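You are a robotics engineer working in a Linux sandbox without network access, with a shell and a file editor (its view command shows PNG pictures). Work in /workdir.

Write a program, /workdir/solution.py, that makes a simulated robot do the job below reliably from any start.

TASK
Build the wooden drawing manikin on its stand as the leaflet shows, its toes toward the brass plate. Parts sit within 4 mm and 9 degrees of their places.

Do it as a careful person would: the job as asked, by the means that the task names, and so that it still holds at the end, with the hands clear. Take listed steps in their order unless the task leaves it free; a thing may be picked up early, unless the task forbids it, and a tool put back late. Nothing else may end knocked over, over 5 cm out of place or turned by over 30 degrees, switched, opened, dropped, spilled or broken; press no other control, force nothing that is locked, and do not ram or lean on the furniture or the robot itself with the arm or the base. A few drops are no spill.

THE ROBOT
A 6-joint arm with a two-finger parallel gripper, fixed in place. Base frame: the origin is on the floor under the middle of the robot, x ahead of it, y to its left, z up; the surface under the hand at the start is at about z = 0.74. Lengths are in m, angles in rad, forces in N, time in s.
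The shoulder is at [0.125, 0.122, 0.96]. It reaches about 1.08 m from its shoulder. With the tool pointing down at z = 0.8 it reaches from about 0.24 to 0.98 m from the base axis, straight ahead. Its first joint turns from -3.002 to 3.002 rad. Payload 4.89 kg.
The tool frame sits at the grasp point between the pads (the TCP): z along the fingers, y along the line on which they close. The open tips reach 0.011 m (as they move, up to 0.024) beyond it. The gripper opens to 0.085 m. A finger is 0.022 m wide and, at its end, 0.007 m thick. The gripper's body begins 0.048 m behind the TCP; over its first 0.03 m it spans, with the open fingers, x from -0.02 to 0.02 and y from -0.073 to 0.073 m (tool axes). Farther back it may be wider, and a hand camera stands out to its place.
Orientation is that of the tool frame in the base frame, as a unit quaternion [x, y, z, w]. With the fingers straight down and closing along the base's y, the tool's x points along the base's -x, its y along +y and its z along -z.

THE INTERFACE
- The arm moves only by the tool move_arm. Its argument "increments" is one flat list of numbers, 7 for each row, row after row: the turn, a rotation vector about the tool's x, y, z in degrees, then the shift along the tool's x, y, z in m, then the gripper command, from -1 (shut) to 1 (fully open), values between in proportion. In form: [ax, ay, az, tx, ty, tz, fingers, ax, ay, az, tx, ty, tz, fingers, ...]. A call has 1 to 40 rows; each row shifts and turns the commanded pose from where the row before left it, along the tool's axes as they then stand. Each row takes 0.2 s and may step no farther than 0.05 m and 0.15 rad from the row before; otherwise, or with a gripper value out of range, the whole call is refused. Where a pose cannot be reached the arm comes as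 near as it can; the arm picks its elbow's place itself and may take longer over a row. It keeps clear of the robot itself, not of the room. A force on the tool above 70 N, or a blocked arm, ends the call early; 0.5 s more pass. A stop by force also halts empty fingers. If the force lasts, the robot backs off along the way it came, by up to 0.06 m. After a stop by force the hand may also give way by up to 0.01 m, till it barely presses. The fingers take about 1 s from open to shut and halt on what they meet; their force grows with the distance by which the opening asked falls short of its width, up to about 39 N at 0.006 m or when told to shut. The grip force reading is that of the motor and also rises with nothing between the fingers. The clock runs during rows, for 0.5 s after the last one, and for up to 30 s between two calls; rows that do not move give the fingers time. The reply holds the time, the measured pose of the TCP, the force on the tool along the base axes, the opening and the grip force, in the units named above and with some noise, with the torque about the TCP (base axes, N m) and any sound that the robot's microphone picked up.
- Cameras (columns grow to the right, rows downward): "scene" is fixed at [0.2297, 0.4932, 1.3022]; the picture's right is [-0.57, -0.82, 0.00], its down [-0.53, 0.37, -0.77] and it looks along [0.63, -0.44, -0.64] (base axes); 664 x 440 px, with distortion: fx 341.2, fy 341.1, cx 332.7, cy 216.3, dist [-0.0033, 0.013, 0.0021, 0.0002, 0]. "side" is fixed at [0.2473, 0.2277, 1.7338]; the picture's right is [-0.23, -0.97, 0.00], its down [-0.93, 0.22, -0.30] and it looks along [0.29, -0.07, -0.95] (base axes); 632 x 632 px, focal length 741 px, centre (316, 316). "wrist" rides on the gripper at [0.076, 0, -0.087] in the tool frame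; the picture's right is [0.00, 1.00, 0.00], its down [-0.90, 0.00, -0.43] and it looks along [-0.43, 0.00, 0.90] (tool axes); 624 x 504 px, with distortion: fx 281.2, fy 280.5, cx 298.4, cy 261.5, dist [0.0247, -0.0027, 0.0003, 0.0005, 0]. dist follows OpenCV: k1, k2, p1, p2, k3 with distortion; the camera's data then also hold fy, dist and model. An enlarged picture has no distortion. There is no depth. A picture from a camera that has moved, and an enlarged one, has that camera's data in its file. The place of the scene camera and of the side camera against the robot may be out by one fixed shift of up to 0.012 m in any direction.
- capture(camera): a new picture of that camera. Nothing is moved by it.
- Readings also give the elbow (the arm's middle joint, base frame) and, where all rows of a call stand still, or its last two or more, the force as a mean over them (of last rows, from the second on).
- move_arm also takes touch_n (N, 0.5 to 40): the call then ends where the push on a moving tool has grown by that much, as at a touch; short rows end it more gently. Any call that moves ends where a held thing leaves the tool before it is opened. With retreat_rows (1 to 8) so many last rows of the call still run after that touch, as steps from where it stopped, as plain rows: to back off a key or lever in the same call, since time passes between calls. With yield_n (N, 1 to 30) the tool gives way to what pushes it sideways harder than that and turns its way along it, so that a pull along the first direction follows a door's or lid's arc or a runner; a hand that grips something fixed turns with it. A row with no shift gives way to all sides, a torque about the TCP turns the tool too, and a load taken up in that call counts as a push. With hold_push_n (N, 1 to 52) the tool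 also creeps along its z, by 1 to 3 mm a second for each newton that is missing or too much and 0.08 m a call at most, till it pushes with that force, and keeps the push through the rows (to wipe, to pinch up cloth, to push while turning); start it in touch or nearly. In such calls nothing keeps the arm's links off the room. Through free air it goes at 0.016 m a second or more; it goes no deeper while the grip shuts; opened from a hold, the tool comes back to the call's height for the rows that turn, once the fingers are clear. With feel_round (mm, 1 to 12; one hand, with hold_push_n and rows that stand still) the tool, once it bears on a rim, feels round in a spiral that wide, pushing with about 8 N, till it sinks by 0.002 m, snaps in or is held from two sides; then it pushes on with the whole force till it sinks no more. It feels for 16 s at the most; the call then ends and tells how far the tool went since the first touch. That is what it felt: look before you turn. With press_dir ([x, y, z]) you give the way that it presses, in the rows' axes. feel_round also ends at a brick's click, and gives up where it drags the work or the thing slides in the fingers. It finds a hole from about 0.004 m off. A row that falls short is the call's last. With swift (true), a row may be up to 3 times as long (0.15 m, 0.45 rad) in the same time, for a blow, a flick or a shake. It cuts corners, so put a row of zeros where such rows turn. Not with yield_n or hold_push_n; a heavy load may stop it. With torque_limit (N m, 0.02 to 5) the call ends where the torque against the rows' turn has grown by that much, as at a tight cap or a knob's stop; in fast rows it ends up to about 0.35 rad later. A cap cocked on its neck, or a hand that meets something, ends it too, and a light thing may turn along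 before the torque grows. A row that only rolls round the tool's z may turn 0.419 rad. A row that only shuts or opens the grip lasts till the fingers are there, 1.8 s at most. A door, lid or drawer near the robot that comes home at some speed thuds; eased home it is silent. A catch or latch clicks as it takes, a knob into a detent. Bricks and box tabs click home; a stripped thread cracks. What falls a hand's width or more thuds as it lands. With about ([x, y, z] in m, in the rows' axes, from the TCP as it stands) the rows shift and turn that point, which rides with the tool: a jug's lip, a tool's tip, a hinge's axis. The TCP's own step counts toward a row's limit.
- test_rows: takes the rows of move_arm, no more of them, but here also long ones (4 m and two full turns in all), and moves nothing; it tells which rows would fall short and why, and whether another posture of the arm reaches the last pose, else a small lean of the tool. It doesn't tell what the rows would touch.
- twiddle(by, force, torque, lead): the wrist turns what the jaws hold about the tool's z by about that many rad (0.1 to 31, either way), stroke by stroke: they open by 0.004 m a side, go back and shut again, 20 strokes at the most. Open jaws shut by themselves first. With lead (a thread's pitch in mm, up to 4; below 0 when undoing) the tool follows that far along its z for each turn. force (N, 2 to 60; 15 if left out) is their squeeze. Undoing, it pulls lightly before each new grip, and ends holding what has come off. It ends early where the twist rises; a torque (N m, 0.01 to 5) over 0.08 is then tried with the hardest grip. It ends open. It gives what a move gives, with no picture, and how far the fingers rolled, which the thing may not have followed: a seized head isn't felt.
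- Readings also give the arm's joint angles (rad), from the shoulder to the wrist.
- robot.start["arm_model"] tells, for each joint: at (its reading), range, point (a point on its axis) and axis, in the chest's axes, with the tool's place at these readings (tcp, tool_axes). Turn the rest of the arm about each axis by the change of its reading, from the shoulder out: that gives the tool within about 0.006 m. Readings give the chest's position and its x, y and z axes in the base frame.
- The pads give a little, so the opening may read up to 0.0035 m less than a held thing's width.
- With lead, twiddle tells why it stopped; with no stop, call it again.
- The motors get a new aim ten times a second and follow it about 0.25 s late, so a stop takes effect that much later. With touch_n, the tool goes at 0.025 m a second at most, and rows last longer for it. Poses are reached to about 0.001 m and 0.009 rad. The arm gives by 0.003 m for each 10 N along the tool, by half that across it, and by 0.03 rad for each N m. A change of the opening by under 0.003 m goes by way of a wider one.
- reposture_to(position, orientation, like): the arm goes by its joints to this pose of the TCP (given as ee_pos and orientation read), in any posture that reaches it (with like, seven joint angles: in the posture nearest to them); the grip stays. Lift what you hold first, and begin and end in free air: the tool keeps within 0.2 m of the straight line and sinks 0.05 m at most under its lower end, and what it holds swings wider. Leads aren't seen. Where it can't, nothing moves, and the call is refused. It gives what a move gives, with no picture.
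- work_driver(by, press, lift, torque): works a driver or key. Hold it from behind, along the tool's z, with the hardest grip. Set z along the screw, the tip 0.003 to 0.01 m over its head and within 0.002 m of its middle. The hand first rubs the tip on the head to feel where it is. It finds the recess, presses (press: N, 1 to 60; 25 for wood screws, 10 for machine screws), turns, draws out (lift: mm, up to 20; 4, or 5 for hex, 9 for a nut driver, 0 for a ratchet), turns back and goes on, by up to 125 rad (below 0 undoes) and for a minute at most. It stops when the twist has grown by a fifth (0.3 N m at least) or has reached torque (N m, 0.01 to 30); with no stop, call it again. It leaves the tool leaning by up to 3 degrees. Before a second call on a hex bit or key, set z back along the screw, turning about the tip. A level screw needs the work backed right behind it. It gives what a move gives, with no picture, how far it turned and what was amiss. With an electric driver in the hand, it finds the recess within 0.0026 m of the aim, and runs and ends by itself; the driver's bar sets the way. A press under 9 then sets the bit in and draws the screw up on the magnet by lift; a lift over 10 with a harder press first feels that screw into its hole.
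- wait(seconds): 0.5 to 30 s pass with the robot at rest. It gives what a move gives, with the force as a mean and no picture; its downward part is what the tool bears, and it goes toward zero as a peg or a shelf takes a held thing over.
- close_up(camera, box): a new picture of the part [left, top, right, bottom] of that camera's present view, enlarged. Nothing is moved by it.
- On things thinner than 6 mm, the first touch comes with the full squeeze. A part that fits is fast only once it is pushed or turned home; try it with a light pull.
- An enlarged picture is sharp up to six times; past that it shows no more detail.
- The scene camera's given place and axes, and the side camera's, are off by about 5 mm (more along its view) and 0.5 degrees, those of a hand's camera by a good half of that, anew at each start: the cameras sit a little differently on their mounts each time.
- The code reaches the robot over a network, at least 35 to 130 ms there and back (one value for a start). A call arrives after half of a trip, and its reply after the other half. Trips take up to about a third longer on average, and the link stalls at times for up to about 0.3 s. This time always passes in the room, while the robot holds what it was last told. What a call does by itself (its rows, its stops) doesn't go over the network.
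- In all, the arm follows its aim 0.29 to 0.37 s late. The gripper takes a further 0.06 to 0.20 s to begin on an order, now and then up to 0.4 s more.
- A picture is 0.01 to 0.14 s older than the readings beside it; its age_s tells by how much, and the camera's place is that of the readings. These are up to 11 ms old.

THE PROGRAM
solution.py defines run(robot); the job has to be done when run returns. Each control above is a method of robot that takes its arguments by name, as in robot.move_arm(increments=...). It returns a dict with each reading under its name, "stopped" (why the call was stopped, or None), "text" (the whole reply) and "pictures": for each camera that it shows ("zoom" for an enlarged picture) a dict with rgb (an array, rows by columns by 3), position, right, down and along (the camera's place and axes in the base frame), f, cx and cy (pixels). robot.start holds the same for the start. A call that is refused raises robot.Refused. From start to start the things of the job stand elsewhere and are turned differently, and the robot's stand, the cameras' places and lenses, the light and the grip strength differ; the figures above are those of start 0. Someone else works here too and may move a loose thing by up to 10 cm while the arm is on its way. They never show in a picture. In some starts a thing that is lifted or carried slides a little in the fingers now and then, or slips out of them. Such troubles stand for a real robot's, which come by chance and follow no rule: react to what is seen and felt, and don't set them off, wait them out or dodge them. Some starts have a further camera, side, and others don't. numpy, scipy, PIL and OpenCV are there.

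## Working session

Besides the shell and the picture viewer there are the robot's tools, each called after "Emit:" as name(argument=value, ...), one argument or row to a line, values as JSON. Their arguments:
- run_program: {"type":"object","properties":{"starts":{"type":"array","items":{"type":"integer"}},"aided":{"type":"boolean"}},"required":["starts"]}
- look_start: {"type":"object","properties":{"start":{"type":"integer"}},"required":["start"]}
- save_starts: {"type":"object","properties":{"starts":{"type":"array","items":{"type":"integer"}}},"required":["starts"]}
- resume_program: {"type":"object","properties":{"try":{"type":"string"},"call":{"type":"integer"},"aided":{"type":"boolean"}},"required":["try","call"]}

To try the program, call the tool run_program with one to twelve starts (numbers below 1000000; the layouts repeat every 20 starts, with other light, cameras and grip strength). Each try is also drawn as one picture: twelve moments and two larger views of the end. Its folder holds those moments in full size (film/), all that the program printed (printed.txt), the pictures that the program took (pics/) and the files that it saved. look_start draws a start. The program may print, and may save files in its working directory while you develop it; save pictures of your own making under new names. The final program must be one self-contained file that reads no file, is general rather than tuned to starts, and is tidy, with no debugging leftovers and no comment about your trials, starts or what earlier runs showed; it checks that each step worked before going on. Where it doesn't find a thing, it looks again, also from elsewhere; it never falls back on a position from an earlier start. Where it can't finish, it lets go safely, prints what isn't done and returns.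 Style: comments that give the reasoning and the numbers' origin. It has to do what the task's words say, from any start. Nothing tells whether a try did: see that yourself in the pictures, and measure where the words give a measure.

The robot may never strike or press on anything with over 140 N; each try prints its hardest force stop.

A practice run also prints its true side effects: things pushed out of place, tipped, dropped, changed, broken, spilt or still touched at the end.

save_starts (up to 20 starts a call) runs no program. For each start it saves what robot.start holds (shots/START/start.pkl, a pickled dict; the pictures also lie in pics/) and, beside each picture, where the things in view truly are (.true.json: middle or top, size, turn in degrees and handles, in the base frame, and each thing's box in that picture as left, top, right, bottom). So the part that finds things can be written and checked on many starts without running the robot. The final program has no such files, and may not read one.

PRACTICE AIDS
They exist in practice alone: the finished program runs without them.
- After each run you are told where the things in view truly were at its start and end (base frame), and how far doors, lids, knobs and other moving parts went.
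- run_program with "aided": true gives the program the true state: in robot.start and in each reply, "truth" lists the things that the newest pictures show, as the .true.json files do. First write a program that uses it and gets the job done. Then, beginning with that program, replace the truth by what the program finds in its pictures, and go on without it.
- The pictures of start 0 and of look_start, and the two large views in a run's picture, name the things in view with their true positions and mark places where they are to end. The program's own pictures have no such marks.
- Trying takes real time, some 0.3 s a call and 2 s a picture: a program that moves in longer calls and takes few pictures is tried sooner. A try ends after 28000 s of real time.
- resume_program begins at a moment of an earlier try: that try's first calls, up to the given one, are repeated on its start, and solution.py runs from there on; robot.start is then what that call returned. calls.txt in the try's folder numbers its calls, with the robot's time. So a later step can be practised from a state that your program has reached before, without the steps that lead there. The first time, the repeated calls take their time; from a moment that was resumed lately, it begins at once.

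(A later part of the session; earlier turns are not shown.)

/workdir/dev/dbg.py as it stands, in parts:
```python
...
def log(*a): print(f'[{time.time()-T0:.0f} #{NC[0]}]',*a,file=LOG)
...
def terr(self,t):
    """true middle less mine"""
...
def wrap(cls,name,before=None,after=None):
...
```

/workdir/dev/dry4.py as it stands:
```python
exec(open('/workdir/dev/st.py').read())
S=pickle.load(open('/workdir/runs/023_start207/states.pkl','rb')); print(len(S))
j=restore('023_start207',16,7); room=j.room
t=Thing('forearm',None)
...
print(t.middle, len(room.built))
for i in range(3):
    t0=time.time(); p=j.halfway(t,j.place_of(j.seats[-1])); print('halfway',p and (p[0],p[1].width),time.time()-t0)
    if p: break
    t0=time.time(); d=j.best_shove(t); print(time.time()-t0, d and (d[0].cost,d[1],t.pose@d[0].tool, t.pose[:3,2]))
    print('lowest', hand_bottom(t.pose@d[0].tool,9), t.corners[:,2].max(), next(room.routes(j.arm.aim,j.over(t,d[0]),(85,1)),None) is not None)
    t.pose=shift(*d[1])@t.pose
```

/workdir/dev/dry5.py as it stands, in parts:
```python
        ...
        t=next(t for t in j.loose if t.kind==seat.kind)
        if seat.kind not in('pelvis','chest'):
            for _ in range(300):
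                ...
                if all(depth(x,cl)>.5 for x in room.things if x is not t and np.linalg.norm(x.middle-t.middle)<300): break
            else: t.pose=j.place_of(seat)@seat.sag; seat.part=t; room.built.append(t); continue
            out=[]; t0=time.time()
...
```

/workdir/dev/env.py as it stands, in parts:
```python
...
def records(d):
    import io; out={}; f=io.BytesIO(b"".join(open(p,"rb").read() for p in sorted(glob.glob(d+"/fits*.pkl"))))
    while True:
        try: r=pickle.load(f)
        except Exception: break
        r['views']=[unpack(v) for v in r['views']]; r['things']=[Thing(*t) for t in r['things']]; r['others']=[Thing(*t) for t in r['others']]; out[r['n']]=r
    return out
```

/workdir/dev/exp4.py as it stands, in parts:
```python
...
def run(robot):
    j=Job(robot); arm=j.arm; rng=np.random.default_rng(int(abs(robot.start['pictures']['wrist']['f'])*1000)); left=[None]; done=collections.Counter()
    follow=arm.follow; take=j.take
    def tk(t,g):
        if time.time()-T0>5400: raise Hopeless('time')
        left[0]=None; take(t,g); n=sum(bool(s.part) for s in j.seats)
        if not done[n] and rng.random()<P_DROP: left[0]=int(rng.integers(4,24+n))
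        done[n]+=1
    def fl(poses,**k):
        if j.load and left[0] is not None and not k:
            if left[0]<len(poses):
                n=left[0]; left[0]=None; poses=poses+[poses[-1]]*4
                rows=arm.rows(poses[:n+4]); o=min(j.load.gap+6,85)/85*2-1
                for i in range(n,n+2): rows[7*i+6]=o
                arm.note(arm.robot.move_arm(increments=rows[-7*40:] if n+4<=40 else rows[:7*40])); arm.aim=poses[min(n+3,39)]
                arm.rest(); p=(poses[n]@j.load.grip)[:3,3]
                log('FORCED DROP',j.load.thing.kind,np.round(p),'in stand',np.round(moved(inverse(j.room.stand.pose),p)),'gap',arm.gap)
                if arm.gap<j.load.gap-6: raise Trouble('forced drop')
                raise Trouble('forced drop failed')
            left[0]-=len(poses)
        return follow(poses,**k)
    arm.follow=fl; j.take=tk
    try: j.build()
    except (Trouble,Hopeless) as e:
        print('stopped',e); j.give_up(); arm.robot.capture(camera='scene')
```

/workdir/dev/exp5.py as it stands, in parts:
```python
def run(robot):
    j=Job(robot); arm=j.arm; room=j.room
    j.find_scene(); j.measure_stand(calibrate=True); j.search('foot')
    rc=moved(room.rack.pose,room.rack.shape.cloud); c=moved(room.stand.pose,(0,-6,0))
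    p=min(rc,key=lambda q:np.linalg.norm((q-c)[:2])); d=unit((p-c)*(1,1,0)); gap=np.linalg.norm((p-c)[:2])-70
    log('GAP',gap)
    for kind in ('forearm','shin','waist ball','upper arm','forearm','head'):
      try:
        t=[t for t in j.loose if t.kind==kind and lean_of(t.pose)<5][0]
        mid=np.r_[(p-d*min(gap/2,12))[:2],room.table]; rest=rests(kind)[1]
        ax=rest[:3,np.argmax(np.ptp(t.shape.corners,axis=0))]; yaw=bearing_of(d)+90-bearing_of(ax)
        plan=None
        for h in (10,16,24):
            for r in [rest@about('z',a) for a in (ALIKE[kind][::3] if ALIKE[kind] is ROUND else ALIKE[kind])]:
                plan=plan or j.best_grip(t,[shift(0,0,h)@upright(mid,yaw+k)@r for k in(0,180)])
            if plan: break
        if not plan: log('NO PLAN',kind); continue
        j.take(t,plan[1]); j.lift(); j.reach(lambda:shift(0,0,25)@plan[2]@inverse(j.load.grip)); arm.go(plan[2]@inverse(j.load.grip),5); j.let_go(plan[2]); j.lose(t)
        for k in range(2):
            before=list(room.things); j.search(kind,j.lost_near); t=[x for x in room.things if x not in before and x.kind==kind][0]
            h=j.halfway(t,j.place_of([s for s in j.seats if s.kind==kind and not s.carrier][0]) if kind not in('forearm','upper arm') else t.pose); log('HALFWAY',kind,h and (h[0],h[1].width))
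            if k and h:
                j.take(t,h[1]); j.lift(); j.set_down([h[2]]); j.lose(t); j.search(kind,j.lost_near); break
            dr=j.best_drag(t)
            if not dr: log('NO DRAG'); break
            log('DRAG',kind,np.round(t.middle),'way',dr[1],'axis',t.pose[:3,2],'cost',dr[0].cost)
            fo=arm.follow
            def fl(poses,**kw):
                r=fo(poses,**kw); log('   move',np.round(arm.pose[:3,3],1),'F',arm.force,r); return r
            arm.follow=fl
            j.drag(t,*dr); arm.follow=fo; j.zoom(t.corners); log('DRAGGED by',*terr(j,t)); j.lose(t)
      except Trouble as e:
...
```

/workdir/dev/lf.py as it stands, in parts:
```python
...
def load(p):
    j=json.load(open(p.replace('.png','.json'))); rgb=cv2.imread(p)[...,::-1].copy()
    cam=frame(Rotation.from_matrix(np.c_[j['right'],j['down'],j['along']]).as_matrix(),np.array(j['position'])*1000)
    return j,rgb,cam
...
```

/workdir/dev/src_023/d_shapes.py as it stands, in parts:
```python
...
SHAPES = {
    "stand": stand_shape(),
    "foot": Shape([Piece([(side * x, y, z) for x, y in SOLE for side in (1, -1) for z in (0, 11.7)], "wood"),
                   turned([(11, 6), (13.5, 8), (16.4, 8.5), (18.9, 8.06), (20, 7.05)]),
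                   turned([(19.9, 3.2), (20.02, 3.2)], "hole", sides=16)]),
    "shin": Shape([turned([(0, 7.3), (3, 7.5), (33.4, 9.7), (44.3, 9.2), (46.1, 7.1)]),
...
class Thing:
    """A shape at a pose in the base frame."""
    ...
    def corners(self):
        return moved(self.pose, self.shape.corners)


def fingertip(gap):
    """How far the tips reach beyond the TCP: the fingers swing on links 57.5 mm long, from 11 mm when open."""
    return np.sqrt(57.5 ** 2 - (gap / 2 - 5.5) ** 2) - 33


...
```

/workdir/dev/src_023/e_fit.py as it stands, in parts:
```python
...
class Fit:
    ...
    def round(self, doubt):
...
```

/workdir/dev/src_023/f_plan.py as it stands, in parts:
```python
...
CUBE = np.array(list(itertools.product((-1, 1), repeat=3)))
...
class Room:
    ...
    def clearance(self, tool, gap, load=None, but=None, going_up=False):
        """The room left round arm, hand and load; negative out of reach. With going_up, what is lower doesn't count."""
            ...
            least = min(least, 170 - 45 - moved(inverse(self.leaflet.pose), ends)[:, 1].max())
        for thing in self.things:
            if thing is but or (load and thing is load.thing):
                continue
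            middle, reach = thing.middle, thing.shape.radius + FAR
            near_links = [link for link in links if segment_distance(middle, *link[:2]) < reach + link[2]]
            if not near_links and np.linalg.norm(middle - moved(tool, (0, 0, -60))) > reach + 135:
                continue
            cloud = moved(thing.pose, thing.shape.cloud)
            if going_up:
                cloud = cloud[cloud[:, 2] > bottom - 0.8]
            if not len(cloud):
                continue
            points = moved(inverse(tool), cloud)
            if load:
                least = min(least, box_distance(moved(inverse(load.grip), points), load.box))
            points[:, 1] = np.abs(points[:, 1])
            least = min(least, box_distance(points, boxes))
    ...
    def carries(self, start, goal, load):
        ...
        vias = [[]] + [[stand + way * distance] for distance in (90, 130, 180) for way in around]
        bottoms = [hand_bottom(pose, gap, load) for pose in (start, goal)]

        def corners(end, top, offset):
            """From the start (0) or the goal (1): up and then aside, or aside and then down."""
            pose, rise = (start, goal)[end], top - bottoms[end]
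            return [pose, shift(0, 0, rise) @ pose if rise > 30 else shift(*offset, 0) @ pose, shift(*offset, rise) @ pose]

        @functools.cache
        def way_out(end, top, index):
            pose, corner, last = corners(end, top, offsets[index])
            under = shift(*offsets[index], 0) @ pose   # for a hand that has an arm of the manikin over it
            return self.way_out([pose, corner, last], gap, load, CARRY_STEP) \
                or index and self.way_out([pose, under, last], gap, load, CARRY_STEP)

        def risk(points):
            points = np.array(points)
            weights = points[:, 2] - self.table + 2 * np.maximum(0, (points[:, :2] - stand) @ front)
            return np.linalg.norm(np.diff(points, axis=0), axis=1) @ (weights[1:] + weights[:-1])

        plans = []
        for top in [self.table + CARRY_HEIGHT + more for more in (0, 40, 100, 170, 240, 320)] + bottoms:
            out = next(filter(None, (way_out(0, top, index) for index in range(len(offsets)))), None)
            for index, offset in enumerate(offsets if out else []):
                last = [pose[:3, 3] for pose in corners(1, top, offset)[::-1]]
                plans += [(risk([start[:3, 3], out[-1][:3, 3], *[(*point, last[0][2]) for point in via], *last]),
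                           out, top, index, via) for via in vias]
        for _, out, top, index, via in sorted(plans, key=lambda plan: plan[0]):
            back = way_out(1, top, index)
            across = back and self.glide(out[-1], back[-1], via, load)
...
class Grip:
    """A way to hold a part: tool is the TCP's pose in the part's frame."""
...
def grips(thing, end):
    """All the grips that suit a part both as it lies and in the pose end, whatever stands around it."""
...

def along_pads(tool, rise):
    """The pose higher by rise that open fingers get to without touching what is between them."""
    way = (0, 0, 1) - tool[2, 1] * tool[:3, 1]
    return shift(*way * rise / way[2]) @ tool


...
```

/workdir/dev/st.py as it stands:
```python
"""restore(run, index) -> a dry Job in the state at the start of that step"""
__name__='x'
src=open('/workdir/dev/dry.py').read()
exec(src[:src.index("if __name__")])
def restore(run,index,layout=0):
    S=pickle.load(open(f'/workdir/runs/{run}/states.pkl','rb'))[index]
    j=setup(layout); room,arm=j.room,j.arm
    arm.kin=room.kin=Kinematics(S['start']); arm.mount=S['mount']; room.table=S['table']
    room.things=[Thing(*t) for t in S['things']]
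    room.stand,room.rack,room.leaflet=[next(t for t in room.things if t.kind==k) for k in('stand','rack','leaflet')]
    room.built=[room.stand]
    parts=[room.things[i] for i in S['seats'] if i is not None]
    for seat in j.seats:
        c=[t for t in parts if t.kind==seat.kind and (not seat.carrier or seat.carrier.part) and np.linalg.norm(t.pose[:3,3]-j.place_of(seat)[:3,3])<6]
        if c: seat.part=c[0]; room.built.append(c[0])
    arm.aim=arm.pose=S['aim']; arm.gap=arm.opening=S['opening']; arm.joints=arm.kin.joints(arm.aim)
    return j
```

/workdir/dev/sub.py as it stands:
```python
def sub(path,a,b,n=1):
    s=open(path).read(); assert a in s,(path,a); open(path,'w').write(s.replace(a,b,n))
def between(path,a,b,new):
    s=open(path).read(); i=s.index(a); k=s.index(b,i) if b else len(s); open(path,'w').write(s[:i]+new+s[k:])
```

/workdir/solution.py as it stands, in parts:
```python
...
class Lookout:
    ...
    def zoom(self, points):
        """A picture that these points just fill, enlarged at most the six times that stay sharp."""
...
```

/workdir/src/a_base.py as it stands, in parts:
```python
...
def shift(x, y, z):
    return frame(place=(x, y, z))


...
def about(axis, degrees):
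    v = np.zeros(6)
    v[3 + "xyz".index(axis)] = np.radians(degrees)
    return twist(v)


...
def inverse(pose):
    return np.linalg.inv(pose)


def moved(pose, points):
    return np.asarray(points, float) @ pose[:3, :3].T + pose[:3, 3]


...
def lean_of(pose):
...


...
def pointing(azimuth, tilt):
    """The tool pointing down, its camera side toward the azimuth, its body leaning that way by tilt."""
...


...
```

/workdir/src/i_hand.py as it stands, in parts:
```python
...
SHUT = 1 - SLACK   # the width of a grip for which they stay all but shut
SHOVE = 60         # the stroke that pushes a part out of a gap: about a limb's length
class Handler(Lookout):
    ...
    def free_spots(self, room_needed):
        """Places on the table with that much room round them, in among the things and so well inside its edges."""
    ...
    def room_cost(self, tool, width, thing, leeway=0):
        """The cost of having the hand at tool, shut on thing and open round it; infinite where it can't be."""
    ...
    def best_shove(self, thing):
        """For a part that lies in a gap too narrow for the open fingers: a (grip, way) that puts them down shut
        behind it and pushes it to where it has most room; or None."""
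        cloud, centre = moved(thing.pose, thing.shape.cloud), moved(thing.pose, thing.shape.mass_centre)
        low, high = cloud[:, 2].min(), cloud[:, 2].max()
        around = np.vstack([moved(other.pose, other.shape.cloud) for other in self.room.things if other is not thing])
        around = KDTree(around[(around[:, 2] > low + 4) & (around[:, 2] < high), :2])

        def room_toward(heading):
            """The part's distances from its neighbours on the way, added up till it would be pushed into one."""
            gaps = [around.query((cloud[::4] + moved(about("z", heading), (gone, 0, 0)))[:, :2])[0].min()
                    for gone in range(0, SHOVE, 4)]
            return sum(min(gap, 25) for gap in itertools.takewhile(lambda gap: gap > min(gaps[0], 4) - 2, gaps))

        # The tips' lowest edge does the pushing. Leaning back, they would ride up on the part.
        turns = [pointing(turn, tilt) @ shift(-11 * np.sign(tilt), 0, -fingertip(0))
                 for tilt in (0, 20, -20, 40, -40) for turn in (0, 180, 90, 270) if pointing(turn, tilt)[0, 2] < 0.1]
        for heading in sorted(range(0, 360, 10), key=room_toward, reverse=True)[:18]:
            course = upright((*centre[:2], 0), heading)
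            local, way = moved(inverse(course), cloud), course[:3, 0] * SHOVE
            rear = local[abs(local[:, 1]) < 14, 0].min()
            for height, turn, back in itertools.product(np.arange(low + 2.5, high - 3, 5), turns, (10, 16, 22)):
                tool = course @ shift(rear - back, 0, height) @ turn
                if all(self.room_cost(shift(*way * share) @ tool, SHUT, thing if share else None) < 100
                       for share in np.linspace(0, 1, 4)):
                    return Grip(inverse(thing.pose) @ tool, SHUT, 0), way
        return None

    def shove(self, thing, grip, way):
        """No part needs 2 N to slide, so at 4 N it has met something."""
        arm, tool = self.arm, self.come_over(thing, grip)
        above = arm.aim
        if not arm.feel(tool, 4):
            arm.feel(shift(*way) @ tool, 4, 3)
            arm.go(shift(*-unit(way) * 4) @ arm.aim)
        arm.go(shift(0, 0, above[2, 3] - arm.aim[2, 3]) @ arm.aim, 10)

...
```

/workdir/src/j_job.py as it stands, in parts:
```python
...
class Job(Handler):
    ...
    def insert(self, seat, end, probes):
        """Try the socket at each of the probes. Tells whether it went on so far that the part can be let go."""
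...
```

```bash
cd /workdir; sleep 20; cat /tmp/a.txt /tmp/b.txt | tr '\n' ';' | sed 's/;\([0-9]\)/\n\1/g'
```

```text
0 gaps [98, 136]
1 gaps [145, 225]
2 gaps [65, 194];   foot ['OK 157'] 6;   foot ['OK 117'] 6;   shin ['OK 128'] 4;   shin ['OK 67'] 3;   thigh ['OK 98'] 4;   thigh ['OK 60'] 3;   waist ball ['OK 58'] 11;   head ['OK 77'] 6;   upper arm ['shove', 'OK 108'] 25;   upper arm ['OK 30'] 5;   forearm ['OK 190'] 9;   forearm ['OK 161'] 8
3 gaps [50, 213];   foot ['OK 74'] 8;   foot ['OK 51'] 4;   shin ['shove', 'OK 81'] 15;   shin ['OK 78'] 4;   thigh ['OK 154'] 5;   thigh ['OK 108'] 3;   waist ball ['OK 29'] 10;   head ['OK 11'] 8;   upper arm ['OK 110'] 2;   upper arm ['OK 117'] 6;   forearm ['OK 88'] 9;   forearm ['OK 167'] 10
4 gaps [62, 193];   foot ['OK 118'] 6;   foot ['OK 72'] 11;   shin ['OK 48'] 4;   shin ['OK 131'] 2;   thigh ['OK 22'] 4;   thigh ['OK 71'] 4;   waist ball ['OK 40'] 7;   head ['OK 50'] 11;   upper arm ['OK 37'] 6;   upper arm ['OK 47'] 5;   forearm ['OK 128'] 9;   forearm ['OK 113'] 9
5 gaps [64, 184];   foot ['OK 56'] 8;   foot ['OK 82'] 11;   shin ['OK 103'] 3;   shin ['OK 101'] 4;   thigh ['OK 78'] 3;   thigh ['OK 78'] 5;   waist ball ['OK 148'] 5;   head ['OK 140'] 12;   upper arm ['OK 61'] 6;   upper arm ['shove', 'OK 31'] 31;   forearm ['OK 123'] 7;   forearm ['FAIL'] 32
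6 gaps [99, 325]
7 gaps [34, 194];   foot ['OK 71'] 10;   foot ['OK 101'] 15;   shin ['OK 120'] 4;   shin ['OK 111'] 4;   thigh ['OK 126'] 5;   thigh ['OK 83'] 4;   waist ball ['OK 19'] 9;   head ['shove', 'OK 110'] 35
10 gaps [63, 193];   foot ['OK 137'] 7;   foot ['OK 180'] 12;   shin ['OK 42'] 2;   shin ['OK 123'] 5;   thigh ['OK 117'] 4;   thigh ['OK 42'] 4;   waist ball ['OK 80'] 7;   head ['OK 34'] 6;   upper arm ['OK 15'] 7;   upper arm ['shove', 'OK 19'] 27;   forearm ['FAIL'] 32;   forearm ['FAIL'] 33
11 gaps [109, 197]
12 gaps [65, 199];   foot ['OK 70'] 8;   foot ['OK 47'] 4;   shin ['OK 30'] 3;   shin ['shove', 'OK 42'] 13;   thigh ['OK 70'] 4;   thigh ['OK 17'] 4;   waist ball ['OK 126'] 6;   head ['OK 40'] 12;   upper arm ['OK 54'] 6;   upper arm ['OK 139'] 2;   forearm ['shove', 'OK 65'] 32;   forearm ['OK 130'] 9
13 gaps [134, 184]
14 gaps [73, 185]
15 gaps [58, 107];   foot ['OK 117'] 7;   foot ['shove', 'OK 99'] 33;   shin ['OK 126'] 3;   shin ['OK 30'] 4;   thigh ['OK 76'] 3;   thigh ['OK 73'] 4;   waist ball ['OK 87'] 5;   head ['OK 6'] 8;   upper arm ['OK 97'] 6;   upper arm ['shove', 'shove', 'OK 15'] 38;   forearm ['OK 86'] 8;   forearm ['OK 121'] 7
16 gaps [50, 166];   foot ['OK 115'] 10;   foot ['shove', 'OK 54'] 34;   shin ['OK 124'] 2;   shin ['OK 132'] 4;   thigh ['shove', 'OK 72'] 16;   thigh ['OK 108'] 5;   waist ball ['OK 132'] 5;   head ['OK 47'] 13;   upper arm ['OK 132'] 8;
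```

```bash
cd /workdir; cat > /tmp/e.py <<'EOF'
import sys; sys.path.insert(0,'/workdir/dev')
from sub import *
between('src/i_hand.py','''        # The tips' lowest edge does the pushing''','    def shove(self','''        for heading in sorted(range(0, 360, 10), key=room_toward, reverse=True)[:24]:
            course = about("z", heading)
            way, behind = course[:3, 0] * SHOVE, cloud @ course[:3, 0]
            rear = cloud[behind < behind.min() + 2].mean(0)
            for height, push, back in itertools.product(np.arange(low + 2.5, high - 3, 5), pushes(), (11, 17)):
                tool = shift(*rear[:2], height) @ course @ shift(-back, 0, 0) @ push
                if all(self.room_cost(shift(*way * share) @ tool, SHUT, thing if share else None) < 100
                       for share in np.linspace(0, 1, 4)):
                    return Grip(inverse(thing.pose) @ tool, SHUT, 0), way
        return None

''')
sub('src/i_hand.py','''        cloud, centre = moved(thing.pose, thing.shape.cloud), moved(thing.pose, thing.shape.mass_centre)
''','''        cloud = moved(thing.pose, thing.shape.cloud)
''')
sub('src/f_plan.py','''def along_pads(''','''@functools.cache
def pushes():
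    """Poses in which the shut fingers can push along x, their lowest edge or corner at the origin; the steepest first.
    They never lean back, as they would then ride up on the part."""
    poses = []
    for tilt, side in [(0, 0), *itertools.product((20, 35, 50), (0, 90, -90, 45, -45))]:
        for spin in (0, 180, 90, 270):
            turn = pointing(side, tilt) @ about("z", side + spin)
            tips = moved(turn, CUBE * (11, 8, 0) + (0, 0, fingertip(0)))
            poses.append(shift(*-tips[tips[:, 2] < tips[:, 2].min() + 1].mean(0)) @ turn)
    return poses


def along_pads(''')
EOF
python3 /tmp/e.py; python3 dev/dry4.py; sed -i "s/if seat.kind not in('pelvis','chest'):/if seat.kind not in('pelvis','chest'):\n          for rep in range(3 if seat.kind=='forearm' else 1):/; s/else: t.pose=j.place_of(seat)@seat.sag; seat.part=t; room.built.append(t); continue/else: continue\n            if seat.kind!='forearm': continue/" dev/dry5.py;  (timeout 520 python3 dev/dry5.py 5 7 3 > /tmp/a.txt 2>&1 &  timeout 520 python3 dev/dry5.py 10 16 12 > /tmp/b.txt 2>&1; wait); cat /tmp/a.txt /tmp/b.txt | tr '\n' ';' | sed 's/;\([0-9]\)/\n\1/g'
```

```text
37
[ 571.57 -151.97  745.75] 14
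halfway None 17.334226846694946
8.73232364654541 (0, array([ 38.57, -45.96,   0.  ]), array([[  -0.49,   -0.64,   -0.59,  554.59],
       [  -0.41,    0.77,   -0.49, -102.4 ],
       [   0.77,    0.  ,   -0.64,  771.31],
       [   0.  ,    0.  ,    0.  ,    1.  ]]), array([ 0.34, -0.94, -0.08]))
lowest 747.1415057539381 755.1817861433967 True
halfway None 17.82147765159607
3.4407150745391846 (0, array([ 38.57, -45.96,   0.  ]), array([[  -0.49,   -0.64,   -0.59,  593.16],
       [  -0.41,    0.77,   -0.49, -148.37],
       [   0.77,    0.  ,   -0.64,  771.31],
       [   0.  ,    0.  ,    0.  ,    1.  ]]), array([ 0.34, -0.94, -0.08]))
lowest 747.141505753938 755.1817861433967 True
halfway None 19.71288251876831
0.9360802173614502 (0, array([60.,  0.,  0.]), array([[   0.18,   -0.82,   -0.54,  623.98],
       [  -0.82,    0.18,   -0.54, -212.59],
       [   0.54,    0.54,   -0.64,  768.18],
       [   0.  ,    0.  ,    0.  ,    1.  ]]), array([ 0.34, -0.94, -0.08]))
lowest 739.9748048722591 755.1817861433967 True
5 gaps [64, 184];   forearm ['OK 123'] 8;   forearm ['noway', 'OK 64'] 30;   forearm ['shove', 'OK 94'] 29;   forearm ['shove', 'OK 101'] 41;   forearm ['OK 163'] 9;   forearm ['shove', 'OK 120'] 38
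7 gaps [34, 194];   forearm ['FAIL'] 69;   forearm ['shove', 'OK 100'] 30;   forearm ['OK 138'] 9;   forearm ['shove', 'OK 149'] 31;   forearm ['noway', 'shove', 'OK 114'] 70;   forearm ['shove', 'OK 93'] 29
3 gaps [50, 213];   forearm ['OK 88'] 8;   forearm ['OK 167'] 9;   forearm ['OK 75'] 9;   forearm ['OK 148'] 10;   forearm ['OK 146'] 10;   forearm ['OK 197'] 11
10 gaps [63, 193];   forearm ['shove', 'noway', 'OK 89'] 84;   forearm ['noway', 'OK 152'] 44;   forearm ['shove', 'OK 92'] 28;   forearm ['OK 164'] 8;   forearm ['OK 184'] 9;   forearm ['OK 117'] 7
16 gaps [50, 166];   forearm ['shove', 'OK 62'] 35;   forearm ['OK 128'] 7;   forearm ['OK 129'] 7;   forearm ['shove', 'OK 94'] 30;   forearm ['OK 184'] 10;   forearm ['OK 74'] 10
12 gaps [65, 199];   forearm ['shove', 'OK 63'] 37;   forearm ['OK 166'] 11;   forearm ['OK 108'] 8;   forearm ['OK 136'] 10;   forearm ['OK 117'] 9;   forearm ['OK 147'] 10;
```

```bash
cd /workdir; cat > /tmp/d.py <<'EOF'
exec(open('/workdir/dev/st.py').read())
j=restore('023_start207',16,7); room=j.room
t=Thing('forearm',None)
R=records('/workdir/runs/023_start207')[183]
t.pose=R['things'][0].pose; room.things=[x for x in room.things if x in room.built or x.kind in('rack','leaflet')]+[t]
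print(room.stand.middle,room.rack.middle,room.table,t.corners[:,2].min(), room.leaflet.middle)
for k in range(3):
    out=[]
    for g in grips(t,t.pose):
        T=t.pose@g.tool; c=[room.clearance(along_pads(T,r),g.width+w,but=t,going_up=True) for r,w in((0,9),(0,0),(30,9),(70,9))]; out.append((min(c),*c,g.cost,g.width,lean_of(T@about('x',180)),j.room_cost(T,g.width,t),*moved(inverse(g.tool),t.shape.mass_centre)[::2]))
    print(t.middle); print(np.round(sorted(out,reverse=True)[:4],1))
    t.pose=shift(38.57,-45.96,0)@t.pose
print(np.round(j.free_spots(SHAPES['forearm'].radius+30)[:14]))
EOF
python3 /tmp/d.py
```

```text
[ 529.33 -236.51  856.3 ] [656.34 -81.03 746.  ] 739.8027907384424 739.8027907384424 [ 601.88 -578.43  872.5 ]
[ 571.57 -151.97  745.75]
[[  0.    0.    1.8  14.2   2.6 125.5  14.9  29.2   inf   0.7  28.8]
 [  0.    0.    0.8   0.    0.  125.5  14.9  29.2   inf  -0.7  28.8]
 [  0.    0.    1.7  30.   30.  146.2  14.9  47.2   inf   3.1  31.7]
 [  0.    0.    1.7  30.   17.8 134.4  14.9  38.    inf   1.8  30.4]]
[ 610.14 -197.93  745.75]
[[ 0.   0.   0.  29.  20.6 77.5 14.9 45.5  inf  1.1 28.7]
 [ 0.   0.   0.  29.  20.6 77.5 14.9 45.5  inf -1.1 28.7]
 [ 0.   0.   0.  24.6 12.6 71.  14.9 40.5  inf  0.4 28. ]
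 [ 0.   0.   0.  24.6 12.6 71.  14.9 40.5  inf -0.4 28. ]]
[ 648.71 -243.89  745.75]
[[  0.    0.    0.4   9.4   0.  146.2  14.9  47.2   inf  -3.1  31.7]
 [  0.    0.    0.    9.4   0.  146.2  14.9  47.2   inf   3.1  31.7]
 [ -1.3   0.2   2.6   5.4  -1.3 139.9  14.9  42.6   inf  -2.4  31. ]
 [ -1.3   0.2   2.6   5.4  -1.3 139.9  14.9  42.6   inf   2.4  31. ]]
[[ 489. -372.  740.]
 [ 532. -398.  740.]
 [ 428. -403.  740.]
 [ 489. -427.  740.]
 [ 468. -475.  740.]
 [ 406. -471.  740.]
 [ 433. -521.  740.]
 [ 383. -539.  740.]]
```

```bash
cd /workdir; cat > /tmp/e.py <<'EOF'
import sys; sys.path.insert(0,'/workdir/dev')
from sub import *
between('src/i_hand.py','    def best_shove(self','    def shove(self','''    def best_shove(self, thing):
        """For a part that lies where the open fingers can't get round it: a (grip, way) that puts them down shut
        behind it and pushes it out into the open; or None."""
        room, cloud = self.room, moved(thing.pose, thing.shape.cloud)
        low, high = cloud[:, 2].min(), cloud[:, 2].max()
        around = np.vstack([moved(other.pose, other.shape.cloud) for other in room.things if other is not thing])
        around = KDTree(around[(around[:, 2] > low + 4) & (around[:, 2] < high), :2])

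        def merit(course):
            """The room round the part on its way, up to where it would be pushed into something. It should also
            get out from under the manikin, but not toward the table's front edge."""
            gaps = [around.query((cloud[::4] + course[:3, 0] * gone)[:, :2])[0].min() for gone in range(0, SHOVE, 4)]
            gaps = list(itertools.takewhile(lambda gap: gap > min(gaps[0], 4) - 2, gaps))
            out = (thing.middle + course[:3, 0] * 4 * len(gaps) - room.stand.middle)[:2]
            return np.minimum(gaps, 25).sum() + np.linalg.norm(out) - 2 * max(0, -out @ room.leaflet.pose[:2, 1] - 40)

        for course in sorted((about("z", heading) for heading in range(0, 360, 10)), key=merit, reverse=True)[:24]:
            way, ahead = course[:3, 0] * SHOVE, cloud @ course[:3, 0]
            rear = cloud[ahead < ahead.min() + 2].mean(0)
            for height, push, aside, back in itertools.product(np.arange(low + 2.5, high - 3, 5), pushes(),
                                                               (0, 5, -5), (11, 17)):
                tool = shift(*rear[:2], height) @ course @ shift(-back, aside, 0) @ push
                if all(self.room_cost(shift(*way * share) @ tool, SHUT, thing if share else None) < 100
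                       for share in np.linspace(0, 1, 4)):
                    return Grip(inverse(thing.pose) @ tool, SHUT, 0), way
        return None

''')
EOF
python3 /tmp/e.py; python3 dev/dry4.py
sed -i "s/j.best_drag/j.best_shove/; s/j.drag(/j.shove(/; s/for kind in ('forearm','shin','waist ball','upper arm','forearm','head')/for kind in ('forearm','shin','thigh','head')/" dev/exp5.py
cat src/[a-y]_*.py dev/dbg.py dev/exp5.py > solution.py
```

```text
37
[ 571.57 -151.97  745.75] 14
halfway None 19.040146827697754
4.844501495361328 (0, array([-45.96,  38.57,   0.  ]), array([[  -0.41,   -0.77,   -0.49,  604.12],
       [  -0.49,    0.64,   -0.59, -174.77],
       [   0.77,    0.  ,   -0.64,  771.31],
       [   0.  ,    0.  ,    0.  ,    1.  ]]), array([ 0.34, -0.94, -0.08]))
lowest 747.141505753938 755.1817861433967 True
halfway (np.float64(59.994194378706084), 14.9) 7.515950441360474
```

```bash
cd /workdir; cat > /tmp/e.py <<'EOF'
import sys; sys.path.insert(0,'/workdir/dev')
from sub import *
sub('src/i_hand.py','''            for height, push, aside, back in itertools.product(np.arange(low + 2.5, high - 3, 5), pushes(),
                                                               (0, 5, -5), (11, 17)):
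''','''            heights = np.arange(low + 2.5, cloud[ahead < ahead.min() + 12, 2].max() - 3, 5)
            for height, push, aside, back in itertools.product(heights, pushes(), (0, 5, -5), (11, 17)):
''')
EOF
python3 /tmp/e.py; python3 dev/dry4.py; cat src/[a-y]_*.py dev/dbg.py dev/exp5.py > solution.py
```

```text
37
[ 571.57 -151.97  745.75] 14
halfway None 16.75305700302124
10.399505615234375 (0, array([ 38.57, -45.96,   0.  ]), array([[  -0.49,   -0.64,   -0.59,  550.76],
       [  -0.41,    0.77,   -0.49, -105.62],
       [   0.77,    0.  ,   -0.64,  766.31],
       [   0.  ,    0.  ,    0.  ,    1.  ]]), array([ 0.34, -0.94, -0.08]))
lowest 742.141505753938 755.1817861433967 True
halfway None 16.760069131851196
4.863758087158203 (0, array([ 30.  , -51.96,   0.  ]), array([[  -0.56,   -0.5 ,   -0.66,  594.76],
       [  -0.32,    0.87,   -0.38, -149.96],
       [   0.77,   -0.  ,   -0.64,  771.31],
       [   0.  ,    0.  ,    0.  ,    1.  ]]), array([ 0.34, -0.94, -0.08]))
lowest 747.1415057539378 755.1817861433967 True
halfway None 17.324521780014038
5.358468055725098 (0, array([ 59.09, -10.42,   0.  ]), array([[  -0.78,   -0.03,   -0.63,  619.6 ],
       [   0.32,    0.84,   -0.44, -212.14],
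       [   0.54,   -0.54,   -0.64,  773.18],
       [   0.  ,    0.  ,    0.  ,    1.  ]]), array([ 0.34, -0.94, -0.08]))
lowest 744.974804872259 755.1817861433967 True
```

```bash
cd /workdir; python3 - <<'EOF'
import pickle,numpy as np
for s in (7,15,9,1,8,14):
    S=pickle.load(open(f'shots/{s}/start.pkl','rb')); print(s,S['ee_pos'],S['joint angles'][:2])
EOF
grep -m1 -o "ee_pos[^]]*]" runs/024_start227/calls.txt; head -c 600 runs/024_start227/calls.txt; python3 - <<'EOF'
import pickle
for r in ('023_start207','023_start215'):
    S=pickle.load(open(f'/workdir/runs/{r}/states.pkl','rb'))[0]['start']; print(r,S['ee_pos'])
EOF
```

```text
7 [0.5521, -0.0971, 1.0862] [-0.466, -0.01]
15 [0.2948, -0.5058, 1.0528] [-1.379, 0.138]
9 [0.5752, -0.0078, 1.0689] [-0.279, 0.03]
1 [0.35, -0.4648, 1.044] [-1.26, 0.12]
8 [0.517, 0.1853, 1.0042] [0.11, 0.019]
14 [0.5585, 0.0459, 1.0743] [-0.18, -0.009]
1 1.8 s move_arm
2 4.7 s move_arm
3 4.8 s close_up
4 7.0 s move_arm
5 7.1 s close_up
6 9.9 s move_arm
7 9.9 s close_up
8 12.2 s move_arm
9 12.2 s close_up
10 14.8 s move_arm
11 14.9 s close_up
12 17.1 s move_arm
13 17.2 s close_up
14 22.1 s move_arm
15 22.1 s close_up
16 24.4 s move_arm
17 24.4 s close_up
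18 28.1 s test_rows
19 30.1 s move_arm
20 30.1 s close_up
21 30.4 s test_rows
22 35.8 s move_arm
23 35.8 s close_up
24 35.9 s close_up
25 36.1 s test_rows
26 40.3 s move_arm
27 40.3 s close_up
28 40.4 s close_up
29 40.6 s test_rows
30 45.6 s move_arm
31 45.7 s close_up
32 45.9 s close_up
33 4023_start207 [0.4321, -0.3181, 1.0821]
023_start215 [0.444, -0.1585, 1.0178]
```

```bash
cd /workdir; sed -i "s/rng=np.random.default_rng(int(abs(robot.start\['pictures'\]\['wrist'\]\['f'\])\*1000))/rng=np.random.default_rng(int(abs(robot.start['ee_pos'][0])*1e4))/; s/rng.random()<P_DROP/rng.random()<(0.5 if n>=6 else 0.12)/; s/time.time()-T0>5400/time.time()-T0>4500/" dev/exp4.py
cat >> dev/dbg.py <<'EOF'
wrap(Handler,'shove',lambda s,t,g,w:log('SHOVE',t.kind,np.round(t.middle),'way',np.round(w),'lean',round(lean_of(t.pose@g.tool@about('x',180)))),lambda s,r,t,g,w:(s.zoom(t.corners),log('SHOVED by',*terr(s,t))))
EOF
(cat src/[a-y]_*.py dev/dbg.py; sed 's/^def run(/def run5(/' dev/exp5.py; sed 's/^def run(/def run4(/' dev/exp4.py; cat <<'EOF'
def run(robot):
    st=[o for o in robot.start['truth'] if o['name'].endswith('stand')]
    (run5 if st and abs(st[0]['centre'][0]-.529)<.003 and abs(st[0]['centre'][1]+.237)<.003 else run4)(robot)
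EOF
) > solution.py; python3 -c "import ast;ast.parse(open('solution.py').read())"; head -12 dev/exp4.py | cut -c1-200
```

```text
P_DROP=0.4
def run(robot):
    j=Job(robot); arm=j.arm; rng=np.random.default_rng(int(abs(robot.start['ee_pos'][0])*1e4)); left=[None]; done=collections.Counter()
    follow=arm.follow; take=j.take
    def tk(t,g):
        if time.time()-T0>4500: raise Hopeless('time')
        left[0]=None; take(t,g); n=sum(bool(s.part) for s in j.seats)
        if not done[n] and rng.random()<(0.5 if n>=6 else 0.12): left[0]=int(rng.integers(4,24+n))
        done[n]+=1
    def fl(poses,**k):
        if j.load and left[0] is not None and not k:
            if left[0]<len(poses):
```

Emit:
run_program(
  starts=[247,229,221,228,234,236],
  aided=true,
)

```text
start 247: the program ran to its end; ended at 1026 s after 610 calls; force stops 0; side effects: none; picture: runs/025_start247/film.png
truly, at the start (base frame, m): manikin stand middle [0.529, -0.237, 0.856], turned -61.0 degrees; manikin foot middle [0.871, -0.213, 0.75], turned 172.0 degrees; manikin foot middle [0.575, 0.066, 0.75], turned 74.0 degrees; manikin shin middle [0.587, -0.088, 0.786], turned -144.0 degrees; manikin shin middle [0.725, -0.074, 0.786], turned -144.0 degrees; manikin thigh middle [0.677, -0.109, 0.787], turned -144.0 degrees; manikin thigh middle [0.629, -0.145, 0.787], turned -144.0 degrees; manikin pelvis middle [0.443, -0.122, 0.754], turned -73.0 degrees; manikin waist ball middle [0.371, -0.204, 0.749], turned 15.0 degrees; manikin chest middle [0.305, -0.511, 0.773], turned 156.0 degrees; manikin head middle [0.441, -0.443, 0.76], turned 36.0 degrees; manikin upper arm middle [0.416, -0.322, 0.752], turned -145.0 degrees; manikin forearm middle [0.684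, -0.017, 0.784], turned -144.0 degrees; manikin upper arm middle [0.27, -0.235, 0.752], turned -102.0 degrees; manikin forearm middle [0.636, -0.053, 0.784], turned -144.0 degrees; leaflet middle [0.601, -0.578, 0.873], turned -130.0 degrees
truly, at the end (base frame, m): manikin stand middle [0.576, -0.262, 0.856], turned -61.0 degrees; manikin foot middle [0.871, -0.213, 0.75], turned 172.0 degrees; manikin foot middle [0.575, 0.066, 0.75], turned 74.0 degrees; manikin shin middle [0.587, -0.088, 0.786], turned -144.0 degrees; manikin shin middle [0.614, -0.19, 0.749], turned 64.0 degrees; manikin thigh middle [0.767, -0.232, 0.775], turned -108.0 degrees; manikin thigh middle [0.629, -0.144, 0.787], turned -143.0 degrees; manikin pelvis middle [0.443, -0.122, 0.754], turned -73.0 degrees; manikin waist ball middle [0.371, -0.204, 0.749], turned 15.0 degrees; manikin chest middle [0.305, -0.511, 0.773], turned 156.0 degrees; manikin head middle [0.665, -0.175, 0.753], turned 80.0 degrees; manikin upper arm middle [0.416, -0.322, 0.752], turned -145.0 degrees; manikin forearm middle [0.656, -0.196, 0.746], turned -117.0 degrees; manikin upper arm middle [0.27, -0.235, 0.752], turned -102.0 degrees; manikin forearm middle [0.636, -0.052, 0.784], turned -144.0 degrees; peg board middle [0.656, -0.081, 0.749], turned -144.0 degrees

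start 229: the program ran to its end; ended at 1742 s after 1088 calls; force stops 0; side effects: none; picture: runs/025_start229/film.png
truly, at the start (base frame, m): manikin stand middle [0.386, 0.114, 0.856], turned 150.0 degrees; manikin foot middle [0.408, 0.298, 0.75], turned 130.0 degrees; manikin foot middle [0.667, 0.429, 0.75], turned 123.0 degrees; manikin shin middle [0.64, 0.182, 0.786], turned -80.0 degrees; manikin shin middle [0.687, 0.313, 0.786], turned -80.0 degrees; manikin thigh middle [0.697, 0.254, 0.787], turned -80.0 degrees; manikin thigh middle [0.708, 0.195, 0.787], turned -80.0 degrees; manikin pelvis middle [0.625, -0.21, 0.754], turned 97.0 degrees; manikin waist ball middle [0.581, 0.057, 0.749], turned -31.0 degrees; manikin chest middle [0.504, -0.143, 0.773], turned -93.0 degrees; manikin head middle [0.587, -0.071, 0.76], turned 144.0 degrees; manikin upper arm middle [0.412, -0.038, 0.752], turned -93.0 degrees; manikin forearm middle [0.618, 0.3, 0.784], turned -80.0 degrees; manikin upper arm middle [0.432, -0.135, 0.752], turned -61.0 degrees; manikin forearm middle [0.629, 0.241, 0.784], turned -80.0 degrees; peg board middle [0.663, 0.248, 0.749], turned -80.0 degrees
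truly, at the end (base frame, m): manikin stand middle [0.386, 0.114, 0.856], turned 150.0 degrees; manikin foot middle [0.375, 0.127, 0.77], turned 151.0 degrees; manikin foot middle [0.403, 0.111, 0.77], turned 150.0 degrees; manikin shin middle [0.369, 0.117, 0.814], turned -18.0 degrees; manikin shin middle [0.397, 0.101, 0.814], turned -49.0 degrees; manikin thigh middle [0.369, 0.117, 0.873], turned -1.0 degrees; manikin thigh middle [0.397, 0.101, 0.873], turned -168.0 degrees; manikin pelvis middle [0.383, 0.109, 0.912], turned 150.0 degrees; manikin waist ball middle [0.383, 0.109, 0.935], turned -30.0 degrees; manikin chest middle [0.383, 0.109, 0.977], turned -30.0 degrees; manikin head middle [0.383, 0.109, 1.02], turned 128.0 degrees; manikin upper arm middle [0.442, 0.076, 0.989], turned -30.0 degrees; manikin forearm middle [0.3, 0.157, 1.022], turned -30.0 degrees; manikin upper arm middle [0.325, 0.143, 0.989], turned 150.0 degrees; manikin forearm middle [0.467, 0.061, 1.022], turned -31.0 degrees
Trying again: forced drop.
Trying again: the waist ball slipped out of the fingers.
Trying again: the chest is not where it was.
Trying again: forced drop.
Trying again: the chest slipped out of the fingers.
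Trying again: the arm did not arrive (stopped in row 17: the held thing left the tool; the commanded pose is now the measured one).
Trying again: the chest slipped out of the fingers.
Trying again: forced drop.
Trying again: the forearm slipped out of the fingers.
Trying again: the forearm was not caught between the fingers.
Trying again: the arm did not arrive (stopped in row 23: the held thing left the tool; the commanded pose is now the measured one).
Trying again: the forearm slipped out of the fingers.
Trying again: the forearm has slid too far in the fingers.
Trying again: the forearm has slid too far in the fingers.

start 221: the program ran to its end; ended at 1098 s after 764 calls; force stops 0; side effects: none; picture: runs/025_start221/film.png
truly, at the start (base frame, m): manikin stand middle [0.48, -0.331, 0.856], turned -128.0 degrees; manikin foot middle [0.644, -0.065, 0.75], turned 111.0 degrees; manikin foot middle [0.787, -0.152, 0.75], turned 30.0 degrees; manikin shin middle [0.733, -0.337, 0.786], turned -158.0 degrees; manikin shin middle [0.87, -0.357, 0.786], turned -158.0 degrees; manikin thigh middle [0.814, -0.379, 0.787], turned -158.0 degrees; manikin thigh middle [0.759, -0.402, 0.787], turned -158.0 degrees; manikin pelvis middle [0.651, -0.441, 0.754], turned 91.0 degrees; manikin waist ball middle [0.263, -0.578, 0.749], turned 75.0 degrees; manikin chest middle [0.509, -0.488, 0.773], turned -129.0 degrees; manikin head middle [0.358, -0.284, 0.76], turned -15.0 degrees; manikin upper arm middle [0.373, -0.538, 0.752], turned -122.0 degrees; manikin forearm middle [0.844, -0.292, 0.784], turned -158.0 degrees; manikin upper arm middle [0.307, -0.467, 0.752], turned -126.0 degrees; manikin forearm middle [0.788, -0.314,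 0.784], turned -158.0 degrees
truly, at the end (base frame, m): manikin stand middle [0.48, -0.331, 0.856], turned -128.0 degrees; manikin foot middle [0.486, -0.315, 0.77], turned -127.0 degrees; manikin foot middle [0.466, -0.341, 0.77], turned -128.0 degrees; manikin shin middle [0.495, -0.322, 0.814], turned -152.0 degrees; manikin shin middle [0.475, -0.348, 0.814], turned -124.0 degrees; manikin thigh middle [0.494, -0.322, 0.873], turned 154.0 degrees; manikin thigh middle [0.475, -0.348, 0.873], turned -143.0 degrees; manikin pelvis middle [0.485, -0.335, 0.912], turned 52.0 degrees; manikin waist ball middle [0.485, -0.335, 0.935], turned 52.0 degrees; manikin chest middle [0.485, -0.335, 0.977], turned -127.0 degrees; manikin head middle [0.339, -0.26, 0.753], turned -136.0 degrees; manikin upper arm middle [0.373, -0.538, 0.752], turned -122.0 degrees; manikin forearm middle [0.844, -0.292, 0.784], turned -158.0 degrees; manikin upper arm middle [0.307, -0.467, 0.752], turned -126.0 degrees; manikin forearm middle [0.788, -0.314, 0.784], turned -158.0 degrees
Trying again: forced drop.
Trying again: the shin slipped out of the fingers.
Trying again: forced drop.
Trying again: the chest slipped out of the fingers.
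Trying again: the head is not where it was.
Trying again: forced drop.
Trying again: the head slipped out of the fingers.
stopped the head is not to be found

start 228: the program ran to its end; ended at 1623 s after 986 calls; force stops 0; side effects: none; picture: runs/025_start228/film.png
truly, at the start (base frame, m): manikin stand middle [0.561, -0.305, 0.856], turned -29.0 degrees; manikin foot middle [0.556, -0.107, 0.75], turned -11.0 degrees; manikin foot middle [0.588, 0.083, 0.75], turned 85.0 degrees; manikin shin middle [0.665, -0.069, 0.786], turned -143.0 degrees; manikin shin middle [0.803, -0.053, 0.786], turned -143.0 degrees; manikin thigh middle [0.755, -0.089, 0.787], turned -143.0 degrees; manikin thigh middle [0.707, -0.125, 0.787], turned -143.0 degrees; manikin pelvis middle [0.311, -0.559, 0.754], turned -174.0 degrees; manikin waist ball middle [0.294, -0.46, 0.749], turned -98.0 degrees; manikin chest middle [0.204, -0.497, 0.773], turned 23.0 degrees; manikin head middle [0.486, -0.204, 0.76], turned 51.0 degrees; manikin upper arm middle [0.381, -0.354, 0.752], turned -131.0 degrees; manikin forearm middle [0.761, 0.003, 0.784], turned -143.0 degrees; manikin upper arm middle [0.342, -0.294, 0.752], turned -157.0 degrees; manikin forearm middle [0.713, -0.033, 0.784], turned -143.0 degrees; leaflet middle [0.634, -0.539, 0.873], turned -140.0 degrees
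truly, at the end (base frame, m): manikin stand middle [0.562, -0.305, 0.856], turned -30.0 degrees; manikin foot middle [0.545, -0.302, 0.77], turned -30.0 degrees; manikin foot middle [0.573, -0.318, 0.77], turned -31.0 degrees; manikin shin middle [0.551, -0.292, 0.814], turned -172.0 degrees; manikin shin middle [0.578, -0.307, 0.814], turned 160.0 degrees; manikin thigh middle [0.579, -0.307, 0.873], turned 177.0 degrees; manikin thigh middle [0.551, -0.291, 0.873], turned 179.0 degrees; manikin pelvis middle [0.565, -0.3, 0.912], turned 150.0 degrees; manikin waist ball middle [0.565, -0.3, 0.935], turned -30.0 degrees; manikin chest middle [0.565, -0.3, 0.977], turned 150.0 degrees; manikin head middle [0.564, -0.3, 1.02], turned 48.0 degrees; manikin upper arm middle [0.506, -0.267, 0.989], turned 151.0 degrees; manikin forearm middle [0.481, -0.252, 1.022], turned 151.0 degrees; manikin upper arm middle [0.623, -0.333, 0.989], turned -30.0 degrees; manikin forearm middle [0.507, -0.201, 0.746], turned 78.0 degrees; leaflet middle [0.634, -0.539, 0.873], turned -140.0 degrees
Trying again: forced drop.
Trying again: the waist ball slipped out of the fingers.
Trying again: forced drop.
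Trying again: the chest slipped out of the fingers.
Trying again: forced drop.
Trying again: the head slipped out of the fingers.
Trying again: forced drop.
Trying again: the upper arm slipped out of the fingers.
Trying again: forced drop.
Trying again: the upper arm slipped out of the fingers.
Trying again: forced drop.
Trying again: the forearm slipped out of the fingers.
Trying again: there is no clear way.
Trying again: there is no clear way.
Trying again: there is no clear way.
Trying again: there is no clear way.
Trying again: there is no clear way.
Trying again: there is no clear way.
Trying again: there is no clear way.
Trying again: there is no clear way.
Trying again: there is no clear way.
Trying again: there is no clear way.
Trying again: there is no clear way.
Trying again: there is no clear way.
Trying again: there is no clear way.
Trying again: there is no clear way.
Trying again: there is no clear way.
Trying again: there is no clear way.
Trying again: there is no clear way.
Trying again: there is no clear way.
Trying again: there is no clear way.
Trying again: there is no clear way.
Trying again: there is no clear way.
Trying again: there is no clear way.
Trying again: there is no clear way.
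Trying again: there is no clear way.
stopped trying again has not helped

start 234: the program ran to its end; ended at 1854 s after 1072 calls; force stops 0; side effects: mk forearm0 is still touched; mk chest is still touched; picture: runs/025_start234/film.png
truly, at the start (base frame, m): manikin stand middle [0.528, -0.217, 0.856], turned 9.0 degrees; manikin foot middle [0.582, 0.065, 0.75], turned 175.0 degrees; manikin foot middle [0.682, -0.011, 0.75], turned 107.0 degrees; manikin shin middle [0.693, -0.145, 0.786], turned -132.0 degrees; manikin shin middle [0.825, -0.103, 0.786], turned -132.0 degrees; manikin thigh middle [0.785, -0.147, 0.787], turned -132.0 degrees; manikin thigh middle [0.745, -0.192, 0.787], turned -132.0 degrees; manikin pelvis middle [0.426, -0.331, 0.754], turned -76.0 degrees; manikin waist ball middle [0.421, -0.089, 0.749], turned -4.0 degrees; manikin chest middle [0.703, -0.309, 0.773], turned -120.0 degrees; manikin head middle [0.361, -0.498, 0.76], turned 91.0 degrees; manikin upper arm middle [0.364, -0.277, 0.752], turned -113.0 degrees; manikin forearm middle [0.774, -0.056, 0.784], turned -132.0 degrees; manikin upper arm middle [0.264, -0.265, 0.752], turned -118.0 degrees; manikin forearm middle [0.733, -0.1, 0.784], turned -132.0 degrees; peg board middle [0.759, -0.124, 0.749], turned -132.0 degrees
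truly, at the end (base frame, m): manikin stand middle [0.521, -0.232, 0.858], turned 22.0 degrees; manikin foot middle [0.507, -0.241, 0.771], turned 22.0 degrees; manikin foot middle [0.537, -0.229, 0.771], turned 22.0 degrees; manikin shin middle [0.503, -0.232, 0.816], turned -113.0 degrees; manikin shin middle [0.533, -0.22, 0.816], turned -150.0 degrees; manikin thigh middle [0.534, -0.221, 0.874], turned -131.0 degrees; manikin thigh middle [0.504, -0.233, 0.874], turned 178.0 degrees; manikin pelvis middle [0.52, -0.228, 0.913], turned 22.0 degrees; manikin waist ball middle [0.52, -0.228, 0.936], turned 22.0 degrees; manikin chest middle [0.52, -0.23, 0.979], turned -154.0 degrees; manikin head middle [0.521, -0.232, 1.023], turned 55.0 degrees; manikin upper arm middle [0.461, -0.261, 0.993], turned -150.0 degrees; manikin forearm middle [0.441, -0.278, 1.028], turned -166.0 degrees; manikin upper arm middle [0.672, -0.26, 0.75], turned 154.0 degrees; manikin forearm middle [0.609, -0.136, 0.746], turned -66.0 degrees; peg board middle [0.76, -0.124, 0.749], turned -132.0 degrees
Trying again: forced drop.
Trying again: the pelvis slipped out of the fingers.
Trying again: the head was not caught between the fingers.
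Trying again: forced drop.
Trying again: the head slipped out of the fingers.
Trying again: forced drop.
Trying again: the upper arm slipped out of the fingers.
Trying again: forced drop.
Trying again: the upper arm slipped out of the fingers.
Trying again: the forearm is not home.
Trying again: the forearm did not stay on.
Trying again: the forearm did not stay on.
Trying again: there is no clear way.
stopped the forearm is not to be found

start 236: the program ran to its end; ended at 2281 s after 1298 calls; force stops 0; side effects: none; picture: runs/025_start236/film.png
truly, at the start (base frame, m): manikin stand middle [0.574, -0.178, 0.856], turned 32.0 degrees; manikin foot middle [0.674, 0.002, 0.75], turned -49.0 degrees; manikin foot middle [0.459, -0.088, 0.75], turned -79.0 degrees; manikin shin middle [0.726, -0.134, 0.786], turned -133.0 degrees; manikin shin middle [0.859, -0.095, 0.786], turned -133.0 degrees; manikin thigh middle [0.818, -0.138, 0.787], turned -133.0 degrees; manikin thigh middle [0.777, -0.182, 0.787], turned -133.0 degrees; manikin pelvis middle [0.49, -0.379, 0.754], turned 76.0 degrees; manikin waist ball middle [0.351, -0.12, 0.749], turned -141.0 degrees; manikin chest middle [0.257, -0.474, 0.773], turned -61.0 degrees; manikin head middle [0.428, -0.492, 0.76], turned 76.0 degrees; manikin upper arm middle [0.415, -0.299, 0.752], turned -117.0 degrees; manikin forearm middle [0.808, -0.047, 0.784], turned -133.0 degrees; manikin upper arm middle [0.318, -0.346, 0.752], turned -95.0 degrees; manikin forearm middle [0.767, -0.09, 0.784], turned -133.0 degrees
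truly, at the end (base frame, m): manikin stand middle [0.574, -0.178, 0.856], turned 32.0 degrees; manikin foot middle [0.591, -0.174, 0.77], turned 32.0 degrees; manikin foot middle [0.564, -0.191, 0.77], turned 33.0 degrees; manikin shin middle [0.585, -0.164, 0.814], turned 125.0 degrees; manikin shin middle [0.558, -0.181, 0.814], turned -31.0 degrees; manikin thigh middle [0.585, -0.164, 0.873], turned -128.0 degrees; manikin thigh middle [0.558, -0.181, 0.873], turned -173.0 degrees; manikin pelvis middle [0.571, -0.173, 0.912], turned 32.0 degrees; manikin waist ball middle [0.571, -0.172, 0.935], turned -148.0 degrees; manikin chest middle [0.571, -0.172, 0.977], turned 32.0 degrees; manikin head middle [0.571, -0.172, 1.02], turned -97.0 degrees; manikin upper arm middle [0.628, -0.136, 0.989], turned 32.0 degrees; manikin forearm middle [0.652, -0.121, 1.022], turned 33.0 degrees; manikin upper arm middle [0.514, -0.209, 0.989], turned -148.0 degrees; manikin forearm middle [0.49, -0.224, 1.022], turned 32.0 degrees
Trying again: forced drop.
Trying again: the foot slipped out of the fingers.
Trying again: there is no clear way.
Trying again: there is no clear way.
Trying again: there is no clear way.
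Trying again: there is no clear way.
Trying again: there is no clear way.
Trying again: there is no clear way.
Trying again: there is no clear way.
Trying again: the foot was not caught between the fingers.
Trying again: forced drop.
Trying again: the foot slipped out of the fingers.
Trying again: there is no clear way.
Trying again: forced drop.
Trying again: the waist ball slipped out of the fingers.
Trying again: forced drop.
Trying again: the head slipped out of the fingers.
Trying again: forced drop.
Trying again: the upper arm slipped out of the fingers.
Trying again: forced drop.
Trying again: the forearm slipped out of the fingers.
```

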